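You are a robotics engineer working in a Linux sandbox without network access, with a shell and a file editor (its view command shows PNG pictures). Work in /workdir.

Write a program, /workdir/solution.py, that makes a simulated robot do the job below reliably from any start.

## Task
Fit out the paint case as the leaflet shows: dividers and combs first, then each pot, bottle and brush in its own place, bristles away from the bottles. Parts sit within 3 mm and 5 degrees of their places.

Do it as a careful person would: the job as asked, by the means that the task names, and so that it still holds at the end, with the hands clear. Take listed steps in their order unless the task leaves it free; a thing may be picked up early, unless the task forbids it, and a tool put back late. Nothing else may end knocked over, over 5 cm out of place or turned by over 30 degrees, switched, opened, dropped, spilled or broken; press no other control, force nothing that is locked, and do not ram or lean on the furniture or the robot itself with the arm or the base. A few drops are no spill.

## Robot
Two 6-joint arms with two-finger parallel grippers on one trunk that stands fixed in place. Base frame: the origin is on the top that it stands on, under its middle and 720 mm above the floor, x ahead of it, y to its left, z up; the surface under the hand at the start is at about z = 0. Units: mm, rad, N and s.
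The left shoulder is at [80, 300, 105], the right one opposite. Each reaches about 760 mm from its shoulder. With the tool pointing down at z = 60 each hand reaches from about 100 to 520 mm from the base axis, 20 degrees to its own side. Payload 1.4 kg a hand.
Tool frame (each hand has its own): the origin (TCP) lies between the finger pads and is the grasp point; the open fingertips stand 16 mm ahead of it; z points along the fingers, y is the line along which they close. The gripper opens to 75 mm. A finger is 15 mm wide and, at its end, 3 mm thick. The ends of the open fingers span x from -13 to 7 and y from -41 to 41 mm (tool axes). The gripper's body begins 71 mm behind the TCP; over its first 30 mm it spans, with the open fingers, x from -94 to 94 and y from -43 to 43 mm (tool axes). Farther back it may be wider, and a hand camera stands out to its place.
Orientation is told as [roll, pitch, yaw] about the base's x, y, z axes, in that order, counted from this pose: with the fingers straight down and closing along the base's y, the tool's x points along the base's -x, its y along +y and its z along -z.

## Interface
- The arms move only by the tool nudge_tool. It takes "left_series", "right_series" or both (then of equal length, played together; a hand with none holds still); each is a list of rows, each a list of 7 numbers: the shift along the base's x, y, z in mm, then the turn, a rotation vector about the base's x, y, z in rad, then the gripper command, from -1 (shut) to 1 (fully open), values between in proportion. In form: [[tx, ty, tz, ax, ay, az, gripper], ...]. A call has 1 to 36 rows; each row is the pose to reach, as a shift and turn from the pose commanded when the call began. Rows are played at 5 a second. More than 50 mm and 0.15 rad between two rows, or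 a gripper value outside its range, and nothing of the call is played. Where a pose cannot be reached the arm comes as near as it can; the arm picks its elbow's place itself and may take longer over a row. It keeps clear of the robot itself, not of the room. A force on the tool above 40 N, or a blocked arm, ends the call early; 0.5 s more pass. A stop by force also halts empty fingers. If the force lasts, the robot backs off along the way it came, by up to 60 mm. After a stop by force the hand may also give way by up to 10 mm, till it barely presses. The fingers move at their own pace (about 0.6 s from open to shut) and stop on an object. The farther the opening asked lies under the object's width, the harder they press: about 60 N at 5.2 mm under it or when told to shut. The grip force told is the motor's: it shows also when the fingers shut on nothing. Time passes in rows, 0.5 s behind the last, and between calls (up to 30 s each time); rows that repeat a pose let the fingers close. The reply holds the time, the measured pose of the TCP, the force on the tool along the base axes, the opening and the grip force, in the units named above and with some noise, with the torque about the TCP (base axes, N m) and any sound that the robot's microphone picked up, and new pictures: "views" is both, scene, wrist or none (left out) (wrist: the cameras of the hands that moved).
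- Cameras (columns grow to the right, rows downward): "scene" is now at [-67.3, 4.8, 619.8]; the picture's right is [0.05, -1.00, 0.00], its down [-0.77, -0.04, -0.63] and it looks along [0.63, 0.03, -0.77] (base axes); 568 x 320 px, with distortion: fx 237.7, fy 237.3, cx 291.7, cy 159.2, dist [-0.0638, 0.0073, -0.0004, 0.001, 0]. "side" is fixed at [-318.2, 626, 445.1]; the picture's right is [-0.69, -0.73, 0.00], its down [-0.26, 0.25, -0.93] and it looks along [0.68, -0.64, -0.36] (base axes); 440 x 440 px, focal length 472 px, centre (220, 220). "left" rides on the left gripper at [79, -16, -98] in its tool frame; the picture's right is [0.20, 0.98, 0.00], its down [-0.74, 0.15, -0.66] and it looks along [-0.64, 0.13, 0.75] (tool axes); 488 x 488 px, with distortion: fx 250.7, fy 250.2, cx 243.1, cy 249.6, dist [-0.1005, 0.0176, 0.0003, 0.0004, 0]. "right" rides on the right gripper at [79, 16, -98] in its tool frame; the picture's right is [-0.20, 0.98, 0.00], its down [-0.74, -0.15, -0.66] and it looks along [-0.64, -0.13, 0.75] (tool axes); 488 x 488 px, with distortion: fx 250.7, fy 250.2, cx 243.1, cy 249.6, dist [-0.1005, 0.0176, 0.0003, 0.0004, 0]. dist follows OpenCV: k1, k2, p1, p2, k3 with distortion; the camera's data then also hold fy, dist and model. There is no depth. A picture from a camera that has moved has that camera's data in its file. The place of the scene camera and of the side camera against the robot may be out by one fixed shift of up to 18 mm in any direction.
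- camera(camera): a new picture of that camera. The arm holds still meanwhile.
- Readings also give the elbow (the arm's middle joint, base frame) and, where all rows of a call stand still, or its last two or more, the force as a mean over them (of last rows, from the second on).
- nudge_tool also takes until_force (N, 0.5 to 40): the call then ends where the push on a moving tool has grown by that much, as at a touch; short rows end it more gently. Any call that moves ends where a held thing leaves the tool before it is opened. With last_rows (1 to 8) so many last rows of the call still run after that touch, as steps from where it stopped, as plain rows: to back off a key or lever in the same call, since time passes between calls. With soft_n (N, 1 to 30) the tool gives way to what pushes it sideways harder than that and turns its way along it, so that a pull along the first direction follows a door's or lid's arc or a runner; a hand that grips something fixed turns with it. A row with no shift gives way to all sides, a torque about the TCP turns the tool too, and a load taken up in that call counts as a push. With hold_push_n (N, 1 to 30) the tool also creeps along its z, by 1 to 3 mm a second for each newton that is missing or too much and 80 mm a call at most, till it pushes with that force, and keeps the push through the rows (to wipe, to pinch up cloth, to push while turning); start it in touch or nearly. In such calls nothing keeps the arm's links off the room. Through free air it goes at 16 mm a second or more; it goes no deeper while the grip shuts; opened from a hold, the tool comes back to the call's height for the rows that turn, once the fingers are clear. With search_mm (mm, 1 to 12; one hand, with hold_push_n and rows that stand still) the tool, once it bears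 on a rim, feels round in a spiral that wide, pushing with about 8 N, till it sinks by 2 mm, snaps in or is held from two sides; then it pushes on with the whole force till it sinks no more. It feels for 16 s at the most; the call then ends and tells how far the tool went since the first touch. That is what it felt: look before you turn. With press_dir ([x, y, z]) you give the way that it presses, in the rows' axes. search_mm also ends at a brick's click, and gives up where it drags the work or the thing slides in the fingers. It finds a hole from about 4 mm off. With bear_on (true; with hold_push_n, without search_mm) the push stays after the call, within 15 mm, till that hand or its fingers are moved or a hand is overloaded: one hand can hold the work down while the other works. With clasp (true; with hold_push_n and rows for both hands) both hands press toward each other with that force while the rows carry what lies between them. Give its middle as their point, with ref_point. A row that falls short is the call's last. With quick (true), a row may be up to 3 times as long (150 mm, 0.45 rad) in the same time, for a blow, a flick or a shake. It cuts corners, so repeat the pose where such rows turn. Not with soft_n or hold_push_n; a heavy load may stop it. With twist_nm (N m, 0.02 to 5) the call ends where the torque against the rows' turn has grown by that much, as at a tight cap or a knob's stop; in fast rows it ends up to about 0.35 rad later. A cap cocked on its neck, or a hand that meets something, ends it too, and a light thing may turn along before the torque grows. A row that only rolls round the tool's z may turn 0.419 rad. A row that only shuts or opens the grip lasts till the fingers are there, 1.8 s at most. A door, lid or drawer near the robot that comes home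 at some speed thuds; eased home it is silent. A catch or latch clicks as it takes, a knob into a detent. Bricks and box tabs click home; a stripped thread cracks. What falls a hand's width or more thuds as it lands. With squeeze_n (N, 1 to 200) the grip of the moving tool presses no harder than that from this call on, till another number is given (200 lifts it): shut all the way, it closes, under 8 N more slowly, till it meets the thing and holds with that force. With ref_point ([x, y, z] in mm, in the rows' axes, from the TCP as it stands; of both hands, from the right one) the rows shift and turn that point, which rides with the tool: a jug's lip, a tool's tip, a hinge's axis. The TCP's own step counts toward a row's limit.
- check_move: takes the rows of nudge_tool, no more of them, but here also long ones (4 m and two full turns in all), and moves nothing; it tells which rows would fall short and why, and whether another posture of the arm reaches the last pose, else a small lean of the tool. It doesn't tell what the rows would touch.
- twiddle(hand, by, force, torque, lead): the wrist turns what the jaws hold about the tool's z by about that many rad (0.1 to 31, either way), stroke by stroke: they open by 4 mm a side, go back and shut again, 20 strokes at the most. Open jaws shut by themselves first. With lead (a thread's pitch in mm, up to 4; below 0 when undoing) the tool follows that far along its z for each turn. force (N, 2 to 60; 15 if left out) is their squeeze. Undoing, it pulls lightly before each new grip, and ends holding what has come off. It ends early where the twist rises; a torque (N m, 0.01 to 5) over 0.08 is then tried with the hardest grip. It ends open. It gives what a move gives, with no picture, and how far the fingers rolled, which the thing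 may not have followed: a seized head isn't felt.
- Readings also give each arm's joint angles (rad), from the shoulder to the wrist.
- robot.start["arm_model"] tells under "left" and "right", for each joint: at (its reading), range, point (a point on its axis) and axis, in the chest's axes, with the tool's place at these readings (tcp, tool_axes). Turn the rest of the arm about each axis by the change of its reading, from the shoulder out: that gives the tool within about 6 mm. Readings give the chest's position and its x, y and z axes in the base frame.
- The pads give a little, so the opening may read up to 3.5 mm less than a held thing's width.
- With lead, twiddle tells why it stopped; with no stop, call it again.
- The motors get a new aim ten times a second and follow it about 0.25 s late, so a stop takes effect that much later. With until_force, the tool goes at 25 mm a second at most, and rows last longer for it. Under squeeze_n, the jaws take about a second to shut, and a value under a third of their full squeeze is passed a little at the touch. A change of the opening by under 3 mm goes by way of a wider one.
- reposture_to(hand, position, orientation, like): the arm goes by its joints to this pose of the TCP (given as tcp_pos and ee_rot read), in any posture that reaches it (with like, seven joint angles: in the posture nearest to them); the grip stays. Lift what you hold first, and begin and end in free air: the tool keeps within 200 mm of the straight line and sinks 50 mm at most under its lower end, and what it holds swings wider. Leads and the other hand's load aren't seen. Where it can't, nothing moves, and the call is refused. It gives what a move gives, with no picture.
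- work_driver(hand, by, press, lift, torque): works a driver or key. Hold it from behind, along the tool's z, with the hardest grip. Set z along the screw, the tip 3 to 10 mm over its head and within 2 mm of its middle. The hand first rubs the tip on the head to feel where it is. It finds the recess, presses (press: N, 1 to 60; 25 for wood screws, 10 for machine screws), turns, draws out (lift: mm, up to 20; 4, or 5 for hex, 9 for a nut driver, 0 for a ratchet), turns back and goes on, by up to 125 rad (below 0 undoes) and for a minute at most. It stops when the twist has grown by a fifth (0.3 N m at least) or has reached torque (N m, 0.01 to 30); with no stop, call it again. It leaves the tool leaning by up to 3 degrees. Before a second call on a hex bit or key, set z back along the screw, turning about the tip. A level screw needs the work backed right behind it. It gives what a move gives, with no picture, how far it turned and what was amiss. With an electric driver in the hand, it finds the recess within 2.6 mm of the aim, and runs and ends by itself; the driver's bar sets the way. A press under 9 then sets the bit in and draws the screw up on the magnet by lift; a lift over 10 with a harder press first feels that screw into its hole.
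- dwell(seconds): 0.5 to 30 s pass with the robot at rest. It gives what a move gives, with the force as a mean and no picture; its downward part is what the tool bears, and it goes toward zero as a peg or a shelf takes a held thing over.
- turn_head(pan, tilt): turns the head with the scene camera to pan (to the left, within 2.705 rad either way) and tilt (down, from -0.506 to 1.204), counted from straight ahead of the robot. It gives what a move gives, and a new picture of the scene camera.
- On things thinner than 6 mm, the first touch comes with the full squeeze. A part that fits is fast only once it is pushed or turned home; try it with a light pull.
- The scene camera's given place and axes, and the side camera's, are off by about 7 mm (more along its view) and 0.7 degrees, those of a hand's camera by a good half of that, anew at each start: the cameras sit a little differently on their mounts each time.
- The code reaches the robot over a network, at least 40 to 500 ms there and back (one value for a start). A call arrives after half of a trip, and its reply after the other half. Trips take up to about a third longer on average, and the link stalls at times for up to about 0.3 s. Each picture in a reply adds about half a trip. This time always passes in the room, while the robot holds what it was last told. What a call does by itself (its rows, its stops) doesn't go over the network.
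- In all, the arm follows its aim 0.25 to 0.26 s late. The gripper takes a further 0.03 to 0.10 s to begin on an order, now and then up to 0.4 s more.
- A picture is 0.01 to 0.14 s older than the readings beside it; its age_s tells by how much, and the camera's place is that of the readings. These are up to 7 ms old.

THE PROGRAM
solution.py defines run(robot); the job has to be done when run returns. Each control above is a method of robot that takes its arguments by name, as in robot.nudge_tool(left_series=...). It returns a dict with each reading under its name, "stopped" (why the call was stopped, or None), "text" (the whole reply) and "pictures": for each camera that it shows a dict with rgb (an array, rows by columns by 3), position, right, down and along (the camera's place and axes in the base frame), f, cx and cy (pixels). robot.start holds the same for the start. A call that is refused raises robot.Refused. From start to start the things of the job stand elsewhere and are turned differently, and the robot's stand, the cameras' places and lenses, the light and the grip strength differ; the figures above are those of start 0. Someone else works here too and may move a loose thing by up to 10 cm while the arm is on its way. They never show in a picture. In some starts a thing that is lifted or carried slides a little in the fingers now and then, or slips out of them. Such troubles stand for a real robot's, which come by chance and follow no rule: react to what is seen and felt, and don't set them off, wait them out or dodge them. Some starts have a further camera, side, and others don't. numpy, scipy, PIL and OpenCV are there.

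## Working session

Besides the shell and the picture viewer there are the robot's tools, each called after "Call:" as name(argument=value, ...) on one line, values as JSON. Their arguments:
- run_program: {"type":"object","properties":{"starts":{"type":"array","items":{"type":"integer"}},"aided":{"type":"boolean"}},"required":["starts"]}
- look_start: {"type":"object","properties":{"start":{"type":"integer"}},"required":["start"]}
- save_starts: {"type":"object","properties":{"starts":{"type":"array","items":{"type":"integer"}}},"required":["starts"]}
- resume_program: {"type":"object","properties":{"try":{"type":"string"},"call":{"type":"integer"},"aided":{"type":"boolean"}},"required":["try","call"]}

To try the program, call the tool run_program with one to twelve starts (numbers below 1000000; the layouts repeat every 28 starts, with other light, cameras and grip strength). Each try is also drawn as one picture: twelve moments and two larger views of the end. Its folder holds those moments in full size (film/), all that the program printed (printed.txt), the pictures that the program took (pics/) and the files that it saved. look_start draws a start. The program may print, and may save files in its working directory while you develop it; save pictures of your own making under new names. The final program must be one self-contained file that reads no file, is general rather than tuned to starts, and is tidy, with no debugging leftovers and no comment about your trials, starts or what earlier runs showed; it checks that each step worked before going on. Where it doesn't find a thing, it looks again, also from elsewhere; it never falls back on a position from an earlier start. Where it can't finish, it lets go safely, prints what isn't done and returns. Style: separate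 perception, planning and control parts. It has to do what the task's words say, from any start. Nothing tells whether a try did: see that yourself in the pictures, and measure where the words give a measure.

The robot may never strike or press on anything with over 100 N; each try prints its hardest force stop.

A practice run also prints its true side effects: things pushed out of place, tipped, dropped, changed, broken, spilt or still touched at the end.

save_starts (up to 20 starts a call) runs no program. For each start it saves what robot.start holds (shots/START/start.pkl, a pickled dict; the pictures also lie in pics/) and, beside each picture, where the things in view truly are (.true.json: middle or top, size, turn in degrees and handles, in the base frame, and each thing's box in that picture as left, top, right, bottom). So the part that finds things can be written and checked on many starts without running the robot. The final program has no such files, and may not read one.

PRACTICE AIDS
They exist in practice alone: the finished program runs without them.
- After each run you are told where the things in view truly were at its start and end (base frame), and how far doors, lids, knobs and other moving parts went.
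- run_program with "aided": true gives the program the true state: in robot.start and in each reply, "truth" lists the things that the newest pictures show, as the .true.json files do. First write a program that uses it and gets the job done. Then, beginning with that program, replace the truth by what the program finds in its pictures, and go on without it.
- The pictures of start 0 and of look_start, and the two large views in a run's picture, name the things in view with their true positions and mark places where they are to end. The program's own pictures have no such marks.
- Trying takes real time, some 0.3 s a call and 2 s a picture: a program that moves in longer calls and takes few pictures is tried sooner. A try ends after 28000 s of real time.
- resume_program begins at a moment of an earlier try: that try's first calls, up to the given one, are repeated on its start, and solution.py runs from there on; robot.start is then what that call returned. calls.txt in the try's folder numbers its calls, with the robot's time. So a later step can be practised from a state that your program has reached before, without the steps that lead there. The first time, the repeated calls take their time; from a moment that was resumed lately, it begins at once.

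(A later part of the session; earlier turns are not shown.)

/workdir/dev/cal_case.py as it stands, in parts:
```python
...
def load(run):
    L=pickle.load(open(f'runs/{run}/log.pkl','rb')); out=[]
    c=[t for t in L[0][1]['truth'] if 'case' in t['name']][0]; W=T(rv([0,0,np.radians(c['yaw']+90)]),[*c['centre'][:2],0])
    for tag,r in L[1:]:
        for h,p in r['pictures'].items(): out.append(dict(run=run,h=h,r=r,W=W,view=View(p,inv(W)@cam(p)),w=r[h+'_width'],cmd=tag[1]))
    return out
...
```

Call:
run_program(starts=[1,2,3,4,5,6,7,8,9,10,11,12], aided=true)

```text
start 1: the program ran to its end; ended at 711 s after 282 calls; force stops 0; side effects: pb blue is still touched; picture: runs/024_start1/film.png
truly, at the start (base frame, mm): wooden paint case middle [379.0, 325.0, 22.0], turned -92.0 degrees; long divider middle [197.0, 239.0, 20.0], turned -86.0 degrees; short divider middle [429.0, 679.0, 20.0], turned -101.0 degrees; short divider middle [423.0, 644.0, 20.0], turned -101.0 degrees; short divider middle [416.0, 608.0, 20.0], turned -101.0 degrees; short divider middle [409.0, 573.0, 20.0], turned -101.0 degrees; short divider middle [403.0, 538.0, 20.0], turned -101.0 degrees; brush comb middle [250.0, 376.0, 15.0], turned 5.0 degrees; brush comb middle [318.0, 117.0, 15.0], turned -127.0 degrees; red paint pot middle [129.0, 173.0, 28.0], turned 49.0 degrees; orange paint pot middle [248.0, -140.0, 28.0], turned 30.0 degrees; yellow paint pot middle [380.0, -57.0, 28.0], turned 151.0 degrees; green paint pot middle [435.0, 64.0, 28.0], turned 148.0 degrees; blue paint pot middle [448.0, -21.0, 28.0], turned -3.0 degrees; purple paint pot middle [314.0, -124.0, 28.0], turned -10.0 degrees; oil bottle middle [340.0, 21.0, 37.0],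 turned -81.0 degrees
truly, at the end (base frame, mm): wooden paint case middle [382.0, 326.0, 22.0], turned -93.0 degrees; long divider middle [418.0, 325.0, 27.0], turned 87.0 degrees; short divider middle [441.0, 414.0, 27.0], turned -93.0 degrees; short divider middle [439.0, 369.0, 27.0], turned -93.0 degrees; short divider middle [437.0, 324.0, 27.0], turned -93.0 degrees; short divider middle [435.0, 279.0, 27.0], turned -93.0 degrees; short divider middle [433.0, 234.0, 27.0], turned -93.0 degrees; brush comb middle [250.0, 376.0, 15.0], turned 5.0 degrees; brush comb middle [352.0, 388.0, 20.0], turned -93.0 degrees; red paint pot middle [448.0, 437.0, 40.0], turned 91.0 degrees; orange paint pot middle [449.0, 391.0, 40.0], turned 148.0 degrees; yellow paint pot middle [446.0, 345.0, 40.0], turned -92.0 degrees; green paint pot middle [443.0, 303.0, 40.0], turned 116.0 degrees; blue paint pot middle [440.0, 258.0, 105.0], turned -20.0 degrees; purple paint pot middle [314.0, -124.0, 28.0], turned -10.0 degrees; oil bottle middle [340.0, 21.0, 37.0], turned -81.0 degrees
long divider: the long divider doesn't go in
long divider: the long divider sticks
short divider 1: the short divider 1 doesn't go in
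comb 2: the comb 2 is out of reach
comb 2: the comb 2 is out of reach
comb 2: the comb 2 is out of reach
comb 2: the comb 2 is out of reach
blue pot: the case isn't there
blue pot: the case isn't there
blue pot: the case isn't there
blue pot: the case isn't there
calls 282 wall 1214 unfitted ['comb 2', 'blue pot', 'purple pot', 'brown bottle', 'oil bottle', 'black brush', 'blue brush', 'green brush', 'red brush']

start 2: the program ran to its end; ended at 1020 s after 406 calls; force stops 0; side effects: none; picture: runs/024_start2/film.png
truly, at the start (base frame, mm): wooden paint case middle [368.0, 196.0, 22.0], turned -94.0 degrees; long divider middle [200.0, 149.0, 20.0], turned -91.0 degrees; short divider middle [412.0, 559.0, 20.0], turned -83.0 degrees; short divider middle [416.0, 523.0, 20.0], turned -83.0 degrees; short divider middle [420.0, 487.0, 20.0], turned -83.0 degrees; short divider middle [425.0, 451.0, 20.0], turned -83.0 degrees; short divider middle [429.0, 416.0, 20.0], turned -83.0 degrees; brush comb middle [229.0, 291.0, 15.0], turned -4.0 degrees; brush comb middle [240.0, 130.0, 15.0], turned 0.0 degrees; red paint pot middle [252.0, -111.0, 28.0], turned 129.0 degrees; orange paint pot middle [535.0, -99.0, 28.0], turned -123.0 degrees; yellow paint pot middle [128.0, 75.0, 28.0], turned 153.0 degrees; green paint pot middle [229.0, -235.0, 28.0], turned 69.0 degrees; blue paint pot middle [329.0, -14.0, 28.0], turned 90.0 degrees; purple paint pot middle [505.0, -180.0, 28.0], turned 33.0 degrees; oil bottle middle [414.0, -205.0, 37.0], turned 10.0 degrees
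truly, at the end (base frame, mm): wooden paint case middle [368.0, 196.0, 22.0], turned -94.0 degrees; long divider middle [405.0, 194.0, 27.0], turned -94.0 degrees; short divider middle [430.0, 281.0, 27.0], turned -95.0 degrees; short divider middle [427.0, 236.0, 27.0], turned -95.0 degrees; short divider middle [423.0, 192.0, 27.0], turned -95.0 degrees; short divider middle [420.0, 147.0, 27.0], turned -95.0 degrees; short divider middle [416.0, 102.0, 27.0], turned -94.0 degrees; brush comb middle [340.0, 259.0, 20.0], turned 85.0 degrees; brush comb middle [240.0, 130.0, 15.0], turned 0.0 degrees; red paint pot middle [439.0, 305.0, 40.0], turned -160.0 degrees; orange paint pot middle [200.0, 19.0, 28.0], turned -73.0 degrees; yellow paint pot middle [432.0, 215.0, 40.0], turned -105.0 degrees; green paint pot middle [429.0, 170.0, 40.0], turned 95.0 degrees; blue paint pot middle [424.0, 126.0, 40.0], turned 86.0 degrees; purple paint pot middle [417.0, 76.0, 40.0], turned 73.0 degrees; oil bottle middle [301.0, 90.0, 49.0], turned 36.0 degrees
comb 2: the comb 2 is out of reach
comb 2: the comb 2 is out of reach
comb 2: the comb 2 is out of reach
comb 2: the comb 2 is out of reach
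orange pot: the orange pot is out of reach
orange pot: the orange pot is out of reach
orange pot: the orange pot is out of reach
orange pot: the orange pot is out of reach
red brush: the red brush isn't in its place
red brush: the left arm can't reach
red brush: the left arm can't reach
red brush: the left arm can't reach
calls 406 wall 1669 unfitted ['comb 2', 'orange pot', 'red brush']

start 3: the program ran to its end; ended at 1020 s after 417 calls; force stops 0; side effects: pb brush red is still touched; picture: runs/024_start3/film.png
truly, at the start (base frame, mm): wooden paint case middle [365.0, -111.0, 22.0], turned -91.0 degrees; long divider middle [151.0, -123.0, 20.0], turned -80.0 degrees; short divider middle [400.0, 230.0, 20.0], turned -90.0 degrees; short divider middle [400.0, 194.0, 20.0], turned -90.0 degrees; short divider middle [400.0, 158.0, 20.0], turned -90.0 degrees; short divider middle [400.0, 122.0, 20.0], turned -90.0 degrees; short divider middle [400.0, 86.0, 20.0], turned -90.0 degrees; brush comb middle [238.0, -23.0, 15.0], turned 0.0 degrees; brush comb middle [232.0, -201.0, 15.0], turned -165.0 degrees; red paint pot middle [253.0, -408.0, 28.0], turned -32.0 degrees; orange paint pot middle [364.0, -402.0, 28.0], turned -178.0 degrees; yellow paint pot middle [481.0, -525.0, 28.0], turned -149.0 degrees; green paint pot middle [388.0, -320.0, 28.0], turned -74.0 degrees; blue paint pot middle [261.0, -502.0, 28.0], turned 132.0 degrees; purple paint pot middle [125.0, -522.0, 28.0], turned -34.0 degrees; oil bottle middle [222.0, -307.0, 37.0], turned 73.0 degrees
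truly, at the end (base frame, mm): wooden paint case middle [366.0, -111.0, 22.0], turned -91.0 degrees; long divider middle [403.0, -112.0, 27.0], turned -91.0 degrees; short divider middle [422.0, -23.0, 27.0], turned -90.0 degrees; short divider middle [422.0, -67.0, 27.0], turned -91.0 degrees; short divider middle [421.0, -112.0, 27.0], turned -91.0 degrees; short divider middle [155.0, 18.0, 15.0], turned -105.0 degrees; short divider middle [178.0, -231.0, 15.0], turned -166.0 degrees; brush comb middle [332.0, -146.0, 20.0], turned 90.0 degrees; brush comb middle [334.0, -51.0, 20.0], turned -91.0 degrees; red paint pot middle [430.0, 1.0, 40.0], turned -20.0 degrees; orange paint pot middle [431.0, -45.0, 40.0], turned -104.0 degrees; yellow paint pot middle [429.0, -90.0, 40.0], turned -45.0 degrees; green paint pot middle [430.0, -136.0, 40.0], turned 1.0 degrees; blue paint pot middle [429.0, -179.0, 40.0], turned -109.0 degrees; purple paint pot middle [428.0, -226.0, 40.0], turned 116.0 degrees; oil bottle middle [306.0, -221.0, 49.0], turned 147.0 degrees
short divider 4: the short divider 4 is out of reach
short divider 4: the short divider 4 is out of reach
short divider 4: the short divider 4 is out of reach
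short divider 4: the short divider 4 is out of reach
short divider 5: the short divider 5 is out of reach
short divider 5: the short divider 5 is out of reach
short divider 5: the short divider 5 is out of reach
short divider 5: the short divider 5 is out of reach
red pot: the red pot isn't in its place
green pot: the green pot isn't in its place
blue pot: the blue pot isn't in its place
black brush: the case isn't there
red brush: the case isn't there
red brush: the case isn't there
red brush: the case isn't there
red brush: the case isn't there
calls 417 wall 1730 unfitted ['short divider 4', 'short divider 5', 'red brush']

start 4: the program ran to its end; ended at 1280 s after 466 calls; force stops 0; side effects: small stretcher leaflet was pushed out of place; picture: runs/024_start4/film.png
truly, at the start (base frame, mm): wooden paint case middle [324.0, 229.0, 22.0], turned -86.0 degrees; long divider middle [153.0, 149.0, 20.0], turned -90.0 degrees; short divider middle [368.0, 599.0, 20.0], turned -79.0 degrees; short divider middle [375.0, 564.0, 20.0], turned -79.0 degrees; short divider middle [381.0, 529.0, 20.0], turned -79.0 degrees; short divider middle [388.0, 493.0, 20.0], turned -79.0 degrees; short divider middle [395.0, 458.0, 20.0], turned -79.0 degrees; brush comb middle [183.0, 308.0, 15.0], turned 3.0 degrees; brush comb middle [108.0, 30.0, 15.0], turned 24.0 degrees; red paint pot middle [259.0, -59.0, 28.0], turned -151.0 degrees; orange paint pot middle [336.0, -65.0, 28.0], turned -106.0 degrees; yellow paint pot middle [348.0, 18.0, 28.0], turned -165.0 degrees; green paint pot middle [419.0, -179.0, 28.0], turned -118.0 degrees; blue paint pot middle [42.0, -164.0, 28.0], turned 115.0 degrees; purple paint pot middle [109.0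, -130.0, 28.0], turned -35.0 degrees; oil bottle middle [12.0, 147.0, 37.0], turned 37.0 degrees
truly, at the end (base frame, mm): wooden paint case middle [324.0, 229.0, 22.0], turned -86.0 degrees; long divider middle [361.0, 232.0, 27.0], turned -86.0 degrees; short divider middle [373.0, 323.0, 27.0], turned -87.0 degrees; short divider middle [377.0, 278.0, 27.0], turned -86.0 degrees; short divider middle [380.0, 233.0, 27.0], turned -86.0 degrees; short divider middle [383.0, 188.0, 27.0], turned -86.0 degrees; short divider middle [386.0, 143.0, 27.0], turned -86.0 degrees; brush comb middle [288.0, 287.0, 20.0], turned -86.0 degrees; brush comb middle [294.0, 192.0, 20.0], turned 94.0 degrees; red paint pot middle [379.0, 348.0, 40.0], turned -87.0 degrees; orange paint pot middle [382.0, 303.0, 40.0], turned -101.0 degrees; yellow paint pot middle [385.0, 257.0, 40.0], turned -160.0 degrees; green paint pot middle [390.0, 212.0, 40.0], turned -68.0 degrees; blue paint pot middle [42.0, -164.0, 28.0], turned 115.0 degrees; purple paint pot middle [394.0, 122.0, 40.0], turned 30.0 degrees; oil bottle middle [274.0, 114.0, 49.0], turned -93.0 degrees
green pot: the green pot is out of reach
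green pot: the right arm was stopped: stopped in row 2 (right hand): the held thing left the tool; the commanded pose is now the measured one
blue pot: the left arm was stopped: out of reach
blue pot: the blue pot is out of reach
blue pot: the blue pot is out of reach
blue pot: the blue pot is out of reach
black brush: the brush rack is nowhere to be seen
calls 466 wall 2066 unfitted ['blue pot']

start 5: the program ran to its end; ended at 635 s after 254 calls; force stops 0; side effects: pb purple is still touched; picture: runs/024_start5/film.png
truly, at the start (base frame, mm): wooden paint case middle [367.0, 319.0, 22.0], turned -91.0 degrees; long divider middle [183.0, 232.0, 20.0], turned -81.0 degrees; short divider middle [394.0, 672.0, 20.0], turned -79.0 degrees; short divider middle [401.0, 637.0, 20.0], turned -79.0 degrees; short divider middle [408.0, 601.0, 20.0], turned -79.0 degrees; short divider middle [416.0, 566.0, 20.0], turned -79.0 degrees; short divider middle [423.0, 531.0, 20.0], turned -79.0 degrees; brush comb middle [238.0, 361.0, 15.0], turned 4.0 degrees; brush comb middle [117.0, 46.0, 15.0], turned 69.0 degrees; red paint pot middle [77.0, 136.0, 28.0], turned -36.0 degrees; orange paint pot middle [385.0, -59.0, 28.0], turned 88.0 degrees; yellow paint pot middle [320.0, -31.0, 28.0], turned -26.0 degrees; green paint pot middle [570.0, 39.0, 28.0], turned 44.0 degrees; blue paint pot middle [256.0, -68.0, 28.0], turned 7.0 degrees; purple paint pot middle [254.0, 135.0, 28.0], turned -99.0 degrees; oil bottle middle [132.0, -118.0, 37.0], turned 177.0 degrees
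truly, at the end (base frame, mm): wooden paint case middle [367.0, 319.0, 22.0], turned -91.0 degrees; long divider middle [404.0, 318.0, 27.0], turned -91.0 degrees; short divider middle [423.0, 408.0, 27.0], turned -91.0 degrees; short divider middle [423.0, 363.0, 27.0], turned -90.0 degrees; short divider middle [423.0, 318.0, 27.0], turned -90.0 degrees; short divider middle [422.0, 273.0, 27.0], turned -90.0 degrees; short divider middle [422.0, 228.0, 27.0], turned -90.0 degrees; brush comb middle [334.0, 379.0, 20.0], turned -91.0 degrees; brush comb middle [333.0, 284.0, 20.0], turned 90.0 degrees; red paint pot middle [429.0, 433.0, 40.0], turned 128.0 degrees; orange paint pot middle [428.0, 384.0, 40.0], turned -167.0 degrees; yellow paint pot middle [427.0, 341.0, 40.0], turned -27.0 degrees; green paint pot middle [570.0, 39.0, 28.0], turned 44.0 degrees; blue paint pot middle [428.0, 252.0, 40.0], turned 52.0 degrees; purple paint pot middle [428.0, 202.0, 106.0], turned -100.0 degrees; oil bottle middle [132.0, -118.0, 37.0], turned 177.0 degrees
green pot: the green pot is out of reach
green pot: the green pot is out of reach
green pot: the green pot is out of reach
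green pot: the green pot is out of reach
purple pot: the case isn't there
purple pot: the case isn't there
purple pot: the case isn't there
purple pot: the case isn't there
calls 254 wall 1097 unfitted ['green pot', 'purple pot', 'brown bottle', 'oil bottle', 'black brush', 'blue brush', 'green brush', 'red brush']

start 6: the program ran to its end; ended at 238 s after 79 calls; force stops 0; side effects: pb long is still touched; picture: runs/024_start6/film.png
truly, at the start (base frame, mm): wooden paint case middle [382.0, 91.0, 22.0], turned -91.0 degrees; long divider middle [150.0, 135.0, 20.0], turned -85.0 degrees; short divider middle [424.0, 489.0, 20.0], turned -83.0 degrees; short divider middle [428.0, 453.0, 20.0], turned -83.0 degrees; short divider middle [432.0, 417.0, 20.0], turned -83.0 degrees; short divider middle [436.0, 382.0, 20.0], turned -83.0 degrees; short divider middle [441.0, 346.0, 20.0], turned -83.0 degrees; brush comb middle [217.0, 188.0, 15.0], turned -24.0 degrees; brush comb middle [241.0, 33.0, 15.0], turned 23.0 degrees; red paint pot middle [122.0, -60.0, 28.0], turned -171.0 degrees; orange paint pot middle [203.0, -93.0, 28.0], turned -67.0 degrees; yellow paint pot middle [36.0, -130.0, 28.0], turned -141.0 degrees; green paint pot middle [391.0, -297.0, 28.0], turned 132.0 degrees; blue paint pot middle [185.0, -155.0, 28.0], turned 15.0 degrees; purple paint pot middle [524.0, -175.0, 28.0], turned -44.0 degrees; oil bottle middle [278.0, -307.0, 37.0], turned 51.0 degrees
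truly, at the end (base frame, mm): wooden paint case middle [382.0, 91.0, 22.0], turned -91.0 degrees; long divider middle [419.0, 92.0, 43.0], turned -92.0 degrees; short divider middle [424.0, 489.0, 20.0], turned -83.0 degrees; short divider middle [428.0, 453.0, 20.0], turned -83.0 degrees; short divider middle [432.0, 417.0, 20.0], turned -83.0 degrees; short divider middle [436.0, 382.0, 20.0], turned -83.0 degrees; short divider middle [441.0, 346.0, 20.0], turned -83.0 degrees; brush comb middle [217.0, 188.0, 15.0], turned -24.0 degrees; brush comb middle [241.0, 33.0, 15.0], turned 23.0 degrees; red paint pot middle [122.0, -60.0, 28.0], turned -171.0 degrees; orange paint pot middle [203.0, -93.0, 28.0], turned -67.0 degrees; yellow paint pot middle [36.0, -130.0, 28.0], turned -141.0 degrees; green paint pot middle [391.0, -297.0, 28.0], turned 132.0 degrees; blue paint pot middle [185.0, -155.0, 28.0], turned 15.0 degrees; purple paint pot middle [524.0, -175.0, 28.0], turned -44.0 degrees; oil bottle middle [278.0, -307.0, 37.0], turned 51.0 degrees
long divider: the long divider sticks
long divider: the long divider sticks
long divider: the long divider sticks
long divider: the long divider sticks
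calls 79 wall 417 unfitted ['long divider', 'short divider 1', 'short divider 2', 'short divider 3', 'short divider 4', 'short divider 5', 'comb 1', 'comb 2', 'red pot', 'orange pot', 'yellow pot', 'green pot', 'blue pot', 'purple pot', 'brown bottle', 'oil bottle', 'black brush', 'blue brush', 'green brush', 'red brush']

start 7: the program ran to its end; ended at 614 s after 252 calls; force stops 0; side effects: pb blue is still touched; picture: runs/024_start7/film.png
truly, at the start (base frame, mm): wooden paint case middle [371.0, 200.0, 22.0], turned -90.0 degrees; long divider middle [177.0, 152.0, 20.0], turned -89.0 degrees; short divider middle [414.0, 522.0, 20.0], turned -89.0 degrees; short divider middle [414.0, 486.0, 20.0], turned -89.0 degrees; short divider middle [415.0, 450.0, 20.0], turned -89.0 degrees; short divider middle [415.0, 414.0, 20.0], turned -89.0 degrees; short divider middle [415.0, 378.0, 20.0], turned -89.0 degrees; brush comb middle [236.0, 166.0, 15.0], turned -10.0 degrees; brush comb middle [80.0, 135.0, 15.0], turned -36.0 degrees; red paint pot middle [234.0, -158.0, 28.0], turned 169.0 degrees; orange paint pot middle [147.0, -62.0, 28.0], turned -104.0 degrees; yellow paint pot middle [224.0, -88.0, 28.0], turned -19.0 degrees; green paint pot middle [229.0, -24.0, 28.0], turned -170.0 degrees; blue paint pot middle [479.0, -37.0, 28.0], turned 92.0 degrees; purple paint pot middle [364.0, -17.0, 28.0], turned 78.0 degrees; oil bottle middle [370.0, -114.0, 37.0], turned 120.0 degrees
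truly, at the end (base frame, mm): wooden paint case middle [371.0, 200.0, 22.0], turned -90.0 degrees; long divider middle [408.0, 200.0, 27.0], turned -90.0 degrees; short divider middle [426.0, 290.0, 27.0], turned -90.0 degrees; short divider middle [427.0, 245.0, 27.0], turned -90.0 degrees; short divider middle [426.0, 200.0, 27.0], turned -89.0 degrees; short divider middle [426.0, 155.0, 27.0], turned -89.0 degrees; short divider middle [427.0, 110.0, 27.0], turned -90.0 degrees; brush comb middle [338.0, 165.0, 20.0], turned 90.0 degrees; brush comb middle [338.0, 260.0, 20.0], turned 90.0 degrees; red paint pot middle [434.0, 313.0, 40.0], turned -116.0 degrees; orange paint pot middle [432.0, 268.0, 40.0], turned -74.0 degrees; yellow paint pot middle [432.0, 224.0, 40.0], turned -18.0 degrees; green paint pot middle [432.0, 179.0, 40.0], turned -169.0 degrees; blue paint pot middle [430.0, 133.0, 104.0], turned 76.0 degrees; purple paint pot middle [364.0, -17.0, 28.0], turned 78.0 degrees; oil bottle middle [370.0, -114.0, 37.0], turned 120.0 degrees
blue pot: the case isn't there
blue pot: the case isn't there
blue pot: the case isn't there
blue pot: the case isn't there
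calls 252 wall 1084 unfitted ['blue pot', 'purple pot', 'brown bottle', 'oil bottle', 'black brush', 'blue brush', 'green brush', 'red brush']

start 8: the program ran to its end; ended at 882 s after 367 calls; force stops 0; side effects: pb oil is still touched; picture: runs/024_start8/film.png
truly, at the start (base frame, mm): wooden paint case middle [378.0, 124.0, 22.0], turned -94.0 degrees; long divider middle [166.0, 121.0, 20.0], turned -96.0 degrees; short divider middle [434.0, 496.0, 20.0], turned -103.0 degrees; short divider middle [426.0, 461.0, 20.0], turned -103.0 degrees; short divider middle [418.0, 426.0, 20.0], turned -103.0 degrees; short divider middle [410.0, 391.0, 20.0], turned -103.0 degrees; short divider middle [402.0, 355.0, 20.0], turned -103.0 degrees; brush comb middle [220.0, 102.0, 15.0], turned -16.0 degrees; brush comb middle [266.0, -170.0, 15.0], turned 73.0 degrees; red paint pot middle [189.0, -83.0, 28.0], turned 48.0 degrees; orange paint pot middle [96.0, -41.0, 28.0], turned 178.0 degrees; yellow paint pot middle [276.0, -302.0, 28.0], turned 119.0 degrees; green paint pot middle [377.0, -273.0, 28.0], turned 147.0 degrees; blue paint pot middle [477.0, -232.0, 28.0], turned 71.0 degrees; purple paint pot middle [136.0, -149.0, 28.0], turned 107.0 degrees; oil bottle middle [253.0, -65.0, 37.0], turned 53.0 degrees
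truly, at the end (base frame, mm): wooden paint case middle [378.0, 124.0, 22.0], turned -94.0 degrees; long divider middle [415.0, 121.0, 27.0], turned -94.0 degrees; short divider middle [439.0, 210.0, 27.0], turned -94.0 degrees; short divider middle [436.0, 165.0, 27.0], turned -94.0 degrees; short divider middle [433.0, 120.0, 27.0], turned -94.0 degrees; short divider middle [430.0, 75.0, 27.0], turned -94.0 degrees; short divider middle [427.0, 30.0, 27.0], turned -94.0 degrees; brush comb middle [349.0, 186.0, 20.0], turned 86.0 degrees; brush comb middle [343.0, 91.0, 20.0], turned 86.0 degrees; red paint pot middle [448.0, 232.0, 40.0], turned 119.0 degrees; orange paint pot middle [443.0, 188.0, 40.0], turned -156.0 degrees; yellow paint pot middle [201.0, -11.0, 28.0], turned -174.0 degrees; green paint pot middle [439.0, 98.0, 40.0], turned -173.0 degrees; blue paint pot middle [434.0, 52.0, 40.0], turned 113.0 degrees; purple paint pot middle [432.0, 6.0, 40.0], turned 134.0 degrees; oil bottle middle [313.0, 19.0, 50.0], turned 49.0 degrees
yellow pot: the yellow pot is out of reach
yellow pot: the yellow pot is out of reach
yellow pot: the yellow pot is out of reach
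yellow pot: the yellow pot is out of reach
purple pot: the purple pot isn't in its place
oil bottle: the oil bottle sticks
oil bottle: the oil bottle isn't in the hand
oil bottle: the oil bottle sticks
oil bottle: the oil bottle doesn't go in
calls 367 wall 1525 unfitted ['yellow pot', 'oil bottle', 'black brush', 'blue brush', 'green brush', 'red brush']

start 9: the program ran to its end; ended at 1025 s after 411 calls; force stops 0; side effects: none; picture: runs/024_start9/film.png
truly, at the start (base frame, mm): wooden paint case middle [381.0, 372.0, 22.0], turned -92.0 degrees; long divider middle [180.0, 386.0, 20.0], turned -88.0 degrees; short divider middle [446.0, 785.0, 20.0], turned -80.0 degrees; short divider middle [452.0, 749.0, 20.0], turned -80.0 degrees; short divider middle [459.0, 714.0, 20.0], turned -80.0 degrees; short divider middle [465.0, 678.0, 20.0], turned -80.0 degrees; short divider middle [472.0, 643.0, 20.0], turned -80.0 degrees; brush comb middle [242.0, 484.0, 15.0], turned 4.0 degrees; brush comb middle [256.0, 362.0, 15.0], turned 179.0 degrees; red paint pot middle [234.0, 248.0, 28.0], turned 175.0 degrees; orange paint pot middle [294.0, 131.0, 28.0], turned -83.0 degrees; yellow paint pot middle [234.0, -12.0, 28.0], turned 67.0 degrees; green paint pot middle [163.0, 179.0, 28.0], turned -90.0 degrees; blue paint pot middle [367.0, 124.0, 28.0], turned 148.0 degrees; purple paint pot middle [122.0, 409.0, 28.0], turned 123.0 degrees; oil bottle middle [433.0, 131.0, 37.0], turned -36.0 degrees
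truly, at the end (base frame, mm): wooden paint case middle [382.0, 372.0, 22.0], turned -92.0 degrees; long divider middle [418.0, 370.0, 27.0], turned -92.0 degrees; short divider middle [446.0, 785.0, 20.0], turned -80.0 degrees; short divider middle [452.0, 751.0, 20.0], turned -80.0 degrees; short divider middle [440.0, 460.0, 27.0], turned -92.0 degrees; short divider middle [438.0, 415.0, 27.0], turned -92.0 degrees; short divider middle [436.0, 370.0, 27.0], turned -92.0 degrees; brush comb middle [242.0, 484.0, 15.0], turned 4.0 degrees; brush comb middle [351.0, 433.0, 20.0], turned 88.0 degrees; red paint pot middle [446.0, 482.0, 40.0], turned -172.0 degrees; orange paint pot middle [445.0, 436.0, 40.0], turned 20.0 degrees; yellow paint pot middle [444.0, 392.0, 40.0], turned -159.0 degrees; green paint pot middle [443.0, 348.0, 40.0], turned -107.0 degrees; blue paint pot middle [441.0, 303.0, 40.0], turned 131.0 degrees; purple paint pot middle [439.0, 256.0, 40.0], turned -29.0 degrees; oil bottle middle [320.0, 263.0, 49.0], turned 38.0 degrees
short divider 1: the short divider 1 is out of reach
short divider 1: the short divider 1 is out of reach
short divider 1: the short divider 1 is out of reach
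short divider 1: the short divider 1 is out of reach
short divider 2: the short divider 2 is out of reach
short divider 2: the short divider 2 is out of reach
short divider 2: the short divider 2 is out of reach
short divider 2: the short divider 2 is out of reach
comb 1: the comb 1 is out of reach
comb 1: the comb 1 is out of reach
comb 1: the comb 1 is out of reach
comb 1: the comb 1 is out of reach
blue brush: the blue brush isn't in its place
green brush: the green brush isn't in its place
calls 411 wall 1579 unfitted ['short divider 1', 'short divider 2', 'comb 1']

start 10: the program ran to its end; ended at 991 s after 383 calls; force stops 0; side effects: pb brush green is still touched; picture: runs/024_start10/film.png
truly, at the start (base frame, mm): wooden paint case middle [363.0, -46.0, 22.0], turned -91.0 degrees; long divider middle [172.0, -87.0, 20.0], turned -106.0 degrees; short divider middle [510.0, 327.0, 20.0], turned -120.0 degrees; short divider middle [492.0, 296.0, 20.0], turned -120.0 degrees; short divider middle [474.0, 265.0, 20.0], turned -120.0 degrees; short divider middle [456.0, 234.0, 20.0], turned -120.0 degrees; short divider middle [437.0, 203.0, 20.0], turned -120.0 degrees; brush comb middle [240.0, 20.0, 15.0], turned 0.0 degrees; brush comb middle [172.0, -407.0, 15.0], turned 25.0 degrees; red paint pot middle [274.0, -292.0, 28.0], turned 43.0 degrees; orange paint pot middle [491.0, -454.0, 28.0], turned 132.0 degrees; yellow paint pot middle [408.0, -264.0, 28.0], turned 96.0 degrees; green paint pot middle [245.0, -472.0, 28.0], turned -21.0 degrees; blue paint pot middle [44.0, -127.0, 28.0], turned -26.0 degrees; purple paint pot middle [392.0, -366.0, 28.0], turned -57.0 degrees; oil bottle middle [179.0, -262.0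, 37.0], turned 14.0 degrees
truly, at the end (base frame, mm): wooden paint case middle [360.0, -40.0, 22.0], turned -91.0 degrees; long divider middle [397.0, -41.0, 27.0], turned -91.0 degrees; short divider middle [417.0, 49.0, 27.0], turned -90.0 degrees; short divider middle [416.0, 4.0, 27.0], turned -90.0 degrees; short divider middle [416.0, -41.0, 27.0], turned -90.0 degrees; short divider middle [415.0, -86.0, 27.0], turned -91.0 degrees; short divider middle [438.0, 204.0, 20.0], turned -121.0 degrees; brush comb middle [240.0, 20.0, 15.0], turned 0.0 degrees; brush comb middle [329.0, 21.0, 20.0], turned -91.0 degrees; red paint pot middle [423.0, 71.0, 40.0], turned 72.0 degrees; orange paint pot middle [424.0, 26.0, 40.0], turned -140.0 degrees; yellow paint pot middle [425.0, -18.0, 40.0], turned 157.0 degrees; green paint pot middle [423.0, -63.0, 40.0], turned 101.0 degrees; blue paint pot middle [422.0, -110.0, 40.0], turned -87.0 degrees; purple paint pot middle [420.0, -155.0, 40.0], turned 32.0 degrees; oil bottle middle [299.0, -150.0, 49.0], turned 89.0 degrees
short divider 5: the short divider 5 is out of reach
short divider 5: the short divider 5 is out of reach
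short divider 5: the short divider 5 is out of reach
short divider 5: the short divider 5 is out of reach
comb 1: the comb 1 is out of reach
comb 1: the comb 1 is out of reach
comb 1: the comb 1 is out of reach
comb 1: the comb 1 is out of reach
blue pot: the blue pot isn't in its place
black brush: the case isn't there
green brush: the green brush isn't in its place
green brush: the case isn't there
green brush: the case isn't there
green brush: the case isn't there
calls 383 wall 1676 unfitted ['short divider 5', 'comb 1', 'green brush', 'red brush']

start 11: the program ran to its end; ended at 954 s after 418 calls; force stops 0; side effects: none; picture: runs/024_start11/film.png
truly, at the start (base frame, mm): wooden paint case middle [385.0, -154.0, 22.0], turned -89.0 degrees; long divider middle [183.0, -204.0, 20.0], turned -86.0 degrees; short divider middle [405.0, 225.0, 20.0], turned -93.0 degrees; short divider middle [403.0, 189.0, 20.0], turned -93.0 degrees; short divider middle [401.0, 153.0, 20.0], turned -93.0 degrees; short divider middle [399.0, 117.0, 20.0], turned -93.0 degrees; short divider middle [397.0, 81.0, 20.0], turned -93.0 degrees; brush comb middle [243.0, -40.0, 15.0], turned 5.0 degrees; brush comb middle [233.0, -214.0, 15.0], turned 8.0 degrees; red paint pot middle [238.0, -299.0, 28.0], turned 2.0 degrees; orange paint pot middle [150.0, -443.0, 28.0], turned 75.0 degrees; yellow paint pot middle [108.0, -150.0, 28.0], turned -140.0 degrees; green paint pot middle [266.0, -426.0, 28.0], turned 155.0 degrees; blue paint pot middle [364.0, -528.0, 28.0], turned -9.0 degrees; purple paint pot middle [500.0, -415.0, 28.0], turned 132.0 degrees; oil bottle middle [176.0, -520.0, 37.0], turned -145.0 degrees
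truly, at the end (base frame, mm): wooden paint case middle [385.0, -154.0, 22.0], turned -89.0 degrees; long divider middle [422.0, -154.0, 27.0], turned -89.0 degrees; short divider middle [439.0, -64.0, 27.0], turned -89.0 degrees; short divider middle [183.0, -83.0, 15.0], turned 26.0 degrees; short divider middle [401.0, 156.0, 20.0], turned -93.0 degrees; short divider middle [399.0, 120.0, 20.0], turned -93.0 degrees; short divider middle [397.0, 84.0, 20.0], turned -93.0 degrees; brush comb middle [351.0, -95.0, 20.0], turned 91.0 degrees; brush comb middle [352.0, -190.0, 20.0], turned -89.0 degrees; red paint pot middle [442.0, -41.0, 40.0], turned 61.0 degrees; orange paint pot middle [447.0, -86.0, 40.0], turned -134.0 degrees; yellow paint pot middle [445.0, -131.0, 40.0], turned 175.0 degrees; green paint pot middle [448.0, -176.0, 40.0], turned -99.0 degrees; blue paint pot middle [448.0, -222.0, 40.0], turned 113.0 degrees; purple paint pot middle [449.0, -267.0, 40.0], turned -152.0 degrees; oil bottle middle [329.0, -265.0, 49.0], turned -39.0 degrees
long divider: there is no clear way for the right arm
long divider: the long divider sticks
short divider 2: the short divider 2 is out of reach
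short divider 2: the short divider 2 is out of reach
short divider 2: the short divider 2 is out of reach
short divider 2: the short divider 2 is out of reach
short divider 3: the short divider 3 is out of reach
short divider 3: the short divider 3 is out of reach
short divider 3: the short divider 3 is out of reach
short divider 3: the short divider 3 is out of reach
short divider 4: the short divider 4 is out of reach
short divider 4: the short divider 4 is out of reach
short divider 4: the short divider 4 is out of reach
short divider 4: the short divider 4 is out of reach
short divider 5: the short divider 5 is out of reach
short divider 5: the short divider 5 is out of reach
short divider 5: the short divider 5 is out of reach
short divider 5: the short divider 5 is out of reach
yellow pot: the yellow pot isn't in its place
blue pot: the blue pot isn't in its place
green brush: the green brush isn't in its place
calls 418 wall 1547 unfitted ['short divider 2', 'short divider 3', 'short divider 4', 'short divider 5']

start 12: the program ran to its end; ended at 437 s after 173 calls; force stops 0; side effects: pb comb1 is still touched; picture: runs/024_start12/film.png
truly, at the start (base frame, mm): wooden paint case middle [371.0, 0.0, 22.0], turned -90.0 degrees; long divider middle [156.0, -43.0, 20.0], turned -93.0 degrees; short divider middle [489.0, 371.0, 20.0], turned -97.0 degrees; short divider middle [485.0, 335.0, 20.0], turned -97.0 degrees; short divider middle [481.0, 300.0, 20.0], turned -97.0 degrees; short divider middle [476.0, 264.0, 20.0], turned -97.0 degrees; short divider middle [472.0, 228.0, 20.0], turned -97.0 degrees; brush comb middle [253.0, 9.0, 15.0], turned -1.0 degrees; brush comb middle [42.0, -103.0, 15.0], turned -9.0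 degrees; red paint pot middle [294.0, -347.0, 28.0], turned 163.0 degrees; orange paint pot middle [227.0, -180.0, 28.0], turned -87.0 degrees; yellow paint pot middle [208.0, -403.0, 28.0], turned 15.0 degrees; green paint pot middle [171.0, -240.0, 28.0], turned -62.0 degrees; blue paint pot middle [164.0, -328.0, 28.0], turned 153.0 degrees; purple paint pot middle [339.0, -283.0, 28.0], turned -160.0 degrees; oil bottle middle [459.0, -208.0, 37.0], turned -179.0 degrees
truly, at the end (base frame, mm): wooden paint case middle [371.0, 0.0, 22.0], turned -90.0 degrees; long divider middle [408.0, 0.0, 27.0], turned -90.0 degrees; short divider middle [427.0, 90.0, 27.0], turned -90.0 degrees; short divider middle [427.0, 45.0, 27.0], turned -90.0 degrees; short divider middle [427.0, 0.0, 27.0], turned -90.0 degrees; short divider middle [427.0, -45.0, 27.0], turned -91.0 degrees; short divider middle [427.0, -90.0, 27.0], turned -90.0 degrees; brush comb middle [253.0, 9.0, 15.0], turned -1.0 degrees; brush comb middle [337.0, 62.0, 52.0], turned -91.0 degrees; red paint pot middle [294.0, -347.0, 28.0], turned 163.0 degrees; orange paint pot middle [227.0, -180.0, 28.0], turned -87.0 degrees; yellow paint pot middle [208.0, -403.0, 28.0], turned 15.0 degrees; green paint pot middle [171.0, -240.0, 28.0], turned -62.0 degrees; blue paint pot middle [164.0, -328.0, 28.0], turned 153.0 degrees; purple paint pot middle [339.0, -283.0, 28.0], turned -160.0 degrees; oil bottle middle [459.0, -208.0, 37.0], turned -179.0 degrees
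comb 1: the comb 1 is out of reach
comb 1: the comb 1 is out of reach
comb 1: the comb 1 is out of reach
comb 1: the comb 1 is out of reach
comb 2: the case isn't there
comb 2: the case isn't there
comb 2: the case isn't there
comb 2: the case isn't there
calls 173 wall 744 unfitted ['comb 1', 'comb 2', 'red pot', 'orange pot', 'yellow pot', 'green pot', 'blue pot', 'purple pot', 'brown bottle', 'oil bottle', 'black brush', 'blue brush', 'green brush', 'red brush']
```

```bash
cd /workdir; du -sh runs; df -h /workdir | tail -1; ls runs/024_start1 | head -30; grep -v "locate\|at grip\|width" runs/024_start6/log.txt | cut -c1-170 | tail -48
```

```text
885M	runs
/dev/vda        252G  2.5G   79G   4% /
calls.txt
film
film.png
log.pkl
log.txt
pics
printed.txt
solution.py
state_105.pkl
state_112.pkl
state_120.pkl
state_127.pkl
state_136.pkl
state_143.pkl
state_151.pkl
state_158.pkl
state_167.pkl
state_176.pkl
state_189.pkl
state_191.pkl
state_200.pkl
state_208.pkl
state_219.pkl
state_226.pkl
state_238.pkl
state_247.pkl
state_257.pkl
state_266.pkl
state_282.pkl
state_37.pkl
5 found divider rack [448.6  416.37   2.87] 0.85 1.79
5 found stand [162.58 130.85   1.27] 0.87 1.97
5 found brush rack [231.59 408.23   3.93] 0.93 1.83
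5 found red pot [132.29 -66.63  -0.33] 0.85 1.66
5 found orange pot [ 215.52 -101.87   -0.65] 0.93 1.62
5 found yellow pot [  44.83 -138.32   -0.38] 0.92 1.68
5 found green pot [ 411.51 -313.75   -0.84] 0.97 1.92
5 found blue pot [ 197.91 -164.64   -0.57] 0.99 1.90
5 found purple pot [ 550.04 -190.15   -1.71] 0.91 1.79
5 found brown bottle [ 302.47 -134.22   -0.24] 1.00 1.88
5 found oil bottle [ 293.33 -322.55   -0.58] 0.96 1.76
5 found comb 1 [232.29 185.02   0.18] 0.94 1.85
5 found comb 2 [255.69  27.32   1.15] 0.88 1.73
21 calibrated right 6 [0.51 0.61 0.98 0.58 0.8  0.33] [-0.1   0.3   0.25  1.75 -0.44 -0.67] [-6.65  7.9   0.  ]
37 calibrated left 6 [0.51 0.64 0.82 0.51 1.35 0.21] [-0.35  0.33  0.01 -0.21 -1.66  0.91] [-0.25 -0.22 -0.  ]
37 checkpoint prepared wall 240
37 plan long divider left 0.58 False [-67.5    0.    28.     0.47  -0.     3.11]
44 checkpoint lined up long divider wall 273
46   over [-0.17 -0.25 -0.53]
47   step 0 [1.46 1.21 4.58] slack 3.50 [ 0.25 -0.33 -0.12]
48   step 0 [ 4.12 -0.11  4.3 ] slack 3.50 [-0.13 -0.61  0.05]
49   step 0 [-0.58 -0.8   3.18] slack 3.50 [-0.16 -0.38 -0.08]
50   step 1 [-0.24  1.79  3.4 ] slack 6 [ 0.3  -0.58  0.02]
51   step 2 [0.62 1.61 4.54] slack 6 [ 0.48 -0.98  0.08]
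52   home 7.56 [-0.15  2.03  8.09  0.44 -0.77  0.08]
52 TROUBLE long divider the long divider sticks
55 checkpoint lined up long divider wall 319
57   over [-0.75  0.13  0.08]
58   step 0 [2.82 0.74 2.03] slack 3.50 [-0.   -0.5  -0.22]
59   step 1 [-0.68  0.94  0.51] slack 6 [ 0.41 -0.28 -0.14]
60   step 2 [-0.06  1.67  2.28] slack 6 [ 0.64 -0.73 -0.04]
61   home 7.16 [ 0.27  2.57  7.91  0.64 -0.73 -0.04]
61 TROUBLE long divider the long divider sticks
64 checkpoint lined up long divider wall 355
67   over [-0.67  0.03  0.43]
68   step 0 [ 0.66 -0.37  0.85] slack 3.50 [-0.28 -0.27  0.23]
69   step 1 [-0.86 -0.53  2.55] slack 6 [-0.09 -0.34  0.01]
70   step 2 [-0.19 -0.06  5.73] slack 6 [ 0.14 -0.7  -0.18]
71   home 6.98 [-0.2  -0.55  7.05  0.04 -0.64  0.07]
71 TROUBLE long divider the long divider sticks
74 checkpoint lined up long divider wall 396
75   over [-0.97 -0.93 -0.6 ]
76   step 0 [ 0.54 -0.75  2.33] slack 3.50 [-0.15 -0.55  0.22]
77   step 1 [-0.26 -0.73  5.46] slack 6 [-0.38 -0.65 -0.35]
78   step 2 [-0.1   0.39  4.39] slack 6 [ 0.42 -0.69 -0.23]
79   home 7.02 [ 0.58 -0.03  7.08  0.02 -0.77 -0.17]
79 TROUBLE long divider the long divider sticks
79 checkpoint done long divider wall 417
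```

```bash
cd /workdir && export OMP_NUM_THREADS=1 OPENBLAS_NUM_THREADS=1 && cat dev/evalin.py; cat dev/lib.py; python - <<'EOF'
import pickle
L=pickle.load(open('/workdir/runs/024_start6/log.pkl','rb'))
for c,n,k,r in L['replies']:
    if 40<=c<=62:
        t=[x for x in r.get('truth',[]) if x['name']=='long divider']
        print(c,n,[ (x['centre'],x['yaw'],x.get('tilt')) for x in t], r.get('left_width'), r.get('left_contact_force'))
EOF
```

```text
# python dev/evalin.py run : true middle of each held part in the calibrated tool frame, call by call
exec(open('dev/lib.py').read())
run=glob.glob('runs/'+sys.argv[1]+'*')[0]; L=pickle.load(open(run+'/log.pkl','rb')); R={c:r for c,n,k,r in L['replies']}
states=sorted((pickle.load(open(f,'rb')) for f in glob.glob(run+'/state_*.pkl')),key=lambda s:s['call'])
W=World(); by={p.name:p for p in W.parts}
for st in states:
    for n,(h,v) in st['things'].items():
        if h in HANDS:
            cal=Calibration(h); vars(cal).update(st['arms'][h][1]); p=by[n]
            print(n,h,'seat est',apply(v['seat'],p.shape.middle))
            for c in range(st['call']-7,st['call']+7):
                if c not in R: continue
                r=R[c]; q=R[c if h+'_tcp_pos' in r else c-1]; T=cal.tool(joint_angles(readpose(q,h),h))
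                ts=[t for t in r.get('truth',[]) if n.split()[0] in t['name']]
                if ts:
                    t=min(ts,key=lambda t:norm(np.array(t['centre'])-T[:3,3])); print('  ',c,'in tool',apply(inverse(T),t['centre']),t['centre'],t['tilt'],'cam' if r['pictures'] else '',q[h+'_width'])
import glob,pickle,sys,json,os,time
for _f in sorted(glob.glob('/workdir/src/*.py')): exec(compile(open(_f).read(),_f,'exec'))
np.set_printoptions(precision=2,suppress=True,linewidth=200)
def readpose(r,h): return frame(r[h+'_tcp_pos'],Rotation.from_euler('xyz',r[h+'_ee_rot']).as_matrix()@POINTING_DOWN)
def campose(p):
    u,_,v=np.linalg.svd(np.array([p['right'],p['down'],p['along']]).T); return frame(p['position'],u@v)
def draw(view,P,im=None,col=(0,255,0),sc=2):
    if im is None: im=cv2.resize(view.rgb[...,::-1],None,fx=sc,fy=sc,interpolation=cv2.INTER_CUBIC)
    for u in view.project(P):
        if view.contains(u,0): cv2.circle(im,tuple(int(round(v)) for v in ((u+.5)*sc-.5)*16),14,col,-1,cv2.LINE_AA,4)
    return im
def mont(ims,cols,out='v/a.png'):
    H=max(i.shape[0] for i in ims);W=max(i.shape[1] for i in ims)
    ims=[cv2.copyMakeBorder(np.ascontiguousarray(i),0,H-i.shape[0],0,W-i.shape[1],0) for i in ims]
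    while len(ims)%cols: ims.append(ims[0]*0)
    cv2.imwrite(out,np.vstack([np.hstack(ims[i:i+cols]) for i in range(0,len(ims),cols)]))
40 nudge_tool [([150.0, 135.0, 20.0], -85.0, 0)] 18.8 [0.1, 0.6, -0.1]
41 nudge_tool [([150.0, 135.0, 20.0], -86.0, 0)] 4.2 [0.2, 0.2, -0.3]
42 nudge_tool [([150.0, 135.0, 45.0], -85.0, 0)] 4.2 [0.2, -0.4, -0.8]
43 nudge_tool [([417.0, 90.0, 93.0], -92.0, 1)] 4.2 [-1.6, 1.4, -1.5]
44 camera [([417.0, 90.0, 93.0], -92.0, 1)] None None
45 nudge_tool [([416.0, 92.0, 65.0], -92.0, 11)] 4.2 [0.3, 0.7, -0.2]
46 nudge_tool [([417.0, 92.0, 67.0], -92.0, 12)] 4.2 [-0.5, -0.1, 0.3]
47 nudge_tool [([418.0, 93.0, 63.0], -92.0, 12)] 4.2 [0.3, -0.9, 0.5]
48 nudge_tool [([421.0, 93.0, 64.0], -92.0, 12)] 4.2 [0.3, -0.2, 1.8]
49 nudge_tool [([416.0, 92.0, 63.0], -92.0, 12)] 4.2 [0.2, 0.5, -0.3]
50 nudge_tool [([418.0, 96.0, 55.0], -92.0, 4)] 4.2 [0.2, 0.5, 0.4]
51 nudge_tool [([420.0, 95.0, 52.0], -92.0, 3)] 4.2 [0.0, 0.0, 0.1]
52 nudge_tool [([419.0, 95.0, 43.0], -92.0, 7)] 4.2 [0.4, -1.0, 1.9]
53 nudge_tool [([420.0, 95.0, 84.0], -92.0, 7)] 4.2 [0.2, -0.6, -0.1]
54 nudge_tool [([420.0, 93.0, 101.0], -92.0, 6)] 4.2 [-1.8, 0.9, 0.0]
55 camera [([420.0, 93.0, 101.0], -92.0, 6)] None None
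56 nudge_tool [([418.0, 91.0, 70.0], -91.0, 11)] 4.2 [0.5, -1.0, -0.4]
57 nudge_tool [([415.0, 90.0, 69.0], -91.0, 12)] 4.2 [0.2, -0.4, 0.4]
58 nudge_tool [([418.0, 91.0, 62.0], -92.0, 12)] 4.2 [-0.3, 0.5, 0.0]
59 nudge_tool [([418.0, 94.0, 53.0], -91.0, 4)] 4.2 [-0.4, 0.1, 0.2]
60 nudge_tool [([419.0, 94.0, 51.0], -91.0, 4)] 4.2 [-1.5, 0.3, -1.1]
61 nudge_tool [([419.0, 95.0, 43.0], -91.0, 7)] 4.2 [-1.3, 0.0, 3.0]
62 nudge_tool [([419.0, 95.0, 84.0], -91.0, 7)] 4.2 [0.5, -0.7, 0.2]
```

```bash
cd /workdir && export OMP_NUM_THREADS=1 OPENBLAS_NUM_THREADS=1 && grep "locate" runs/024_start6/log.txt | tail -16 | cut -c1-150; python dev/show.py 024_start6 1.3 2 44 55
```

```text
37   locate ['case'] e0.93 c0.89 s1.97 sh0.97 [ 1.89  2.32 -4.86  1.46 -0.82 -0.51] 0.6s
37   locate ['case'] e0.93 c0.89 s2.01 sh0.96 [ 4.81  1.9   1.51  1.27 -1.35 -0.64] 0.6s
39   locate ['stand'] e0.99 c0.94 s2.14 sh0.78 [-4.05  5.49  1.48 -0.2   0.06 -0.13] 0.5s
39   locate ['long divider'] e0.99 c0.71 s1.61 sh0.42 [ 0.46 -0.13  0.28 -0.26  0.06 -0.06] 0.2s
44   locate ['long divider'] e0.65 c0.89 s1.08 sh0.30 [-2.65 -0.07  0.    0.    0.    0.06] 0.4s
44   locate ['long divider'] e0.62 c0.91 s1.07 sh0.30 [-2.96 -0.    0.38 -0.02  0.28  0.02] 0.3s
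44   locate ['case'] e0.98 c0.88 s1.77 sh0.46 [-0.42 -0.35  0.04 -0.29  0.15 -0.13] 0.5s
55   locate ['long divider'] e0.26 c0.93 s0.74 sh0.29 [ 1.54 -0.09 -0.    0.    0.    0.09] 0.3s
55   locate ['long divider'] e0.92 c0.93 s1.29 sh0.30 [ 3.34 -0.57  6.87  0.04 -5.59 -0.35] 0.3s
55   locate ['case'] e0.98 c0.88 s1.80 sh0.47 [-0.02  0.21  0.02 -0.23  0.13  0.16] 0.4s
64   locate ['long divider'] e0.31 c0.96 s0.81 sh0.30 [-0.42 -0.06  0.   -0.    0.   -0.  ] 0.4s
64   locate ['long divider'] e0.93 c0.89 s1.33 sh0.32 [ 0.61 -0.16  6.28  0.02 -4.94 -0.2 ] 0.3s
64   locate ['case'] e0.98 c0.81 s1.70 sh0.44 [ 0.15 -0.47  0.1  -0.31  0.07  0.03] 0.5s
74   locate ['long divider'] e0.25 c0.85 s0.68 sh0.33 [-1.85  0.1  -0.   -0.02  0.    0.21] 0.4s
74   locate ['long divider'] e0.90 c0.90 s1.33 sh0.35 [ 2.09 -0.15  7.68  0.07 -6.02 -0.2 ] 0.4s
74   locate ['case'] e0.98 c0.76 s1.62 sh0.35 [ 0.21  0.08  0.11 -0.37  0.   -0.07] 0.6s
```

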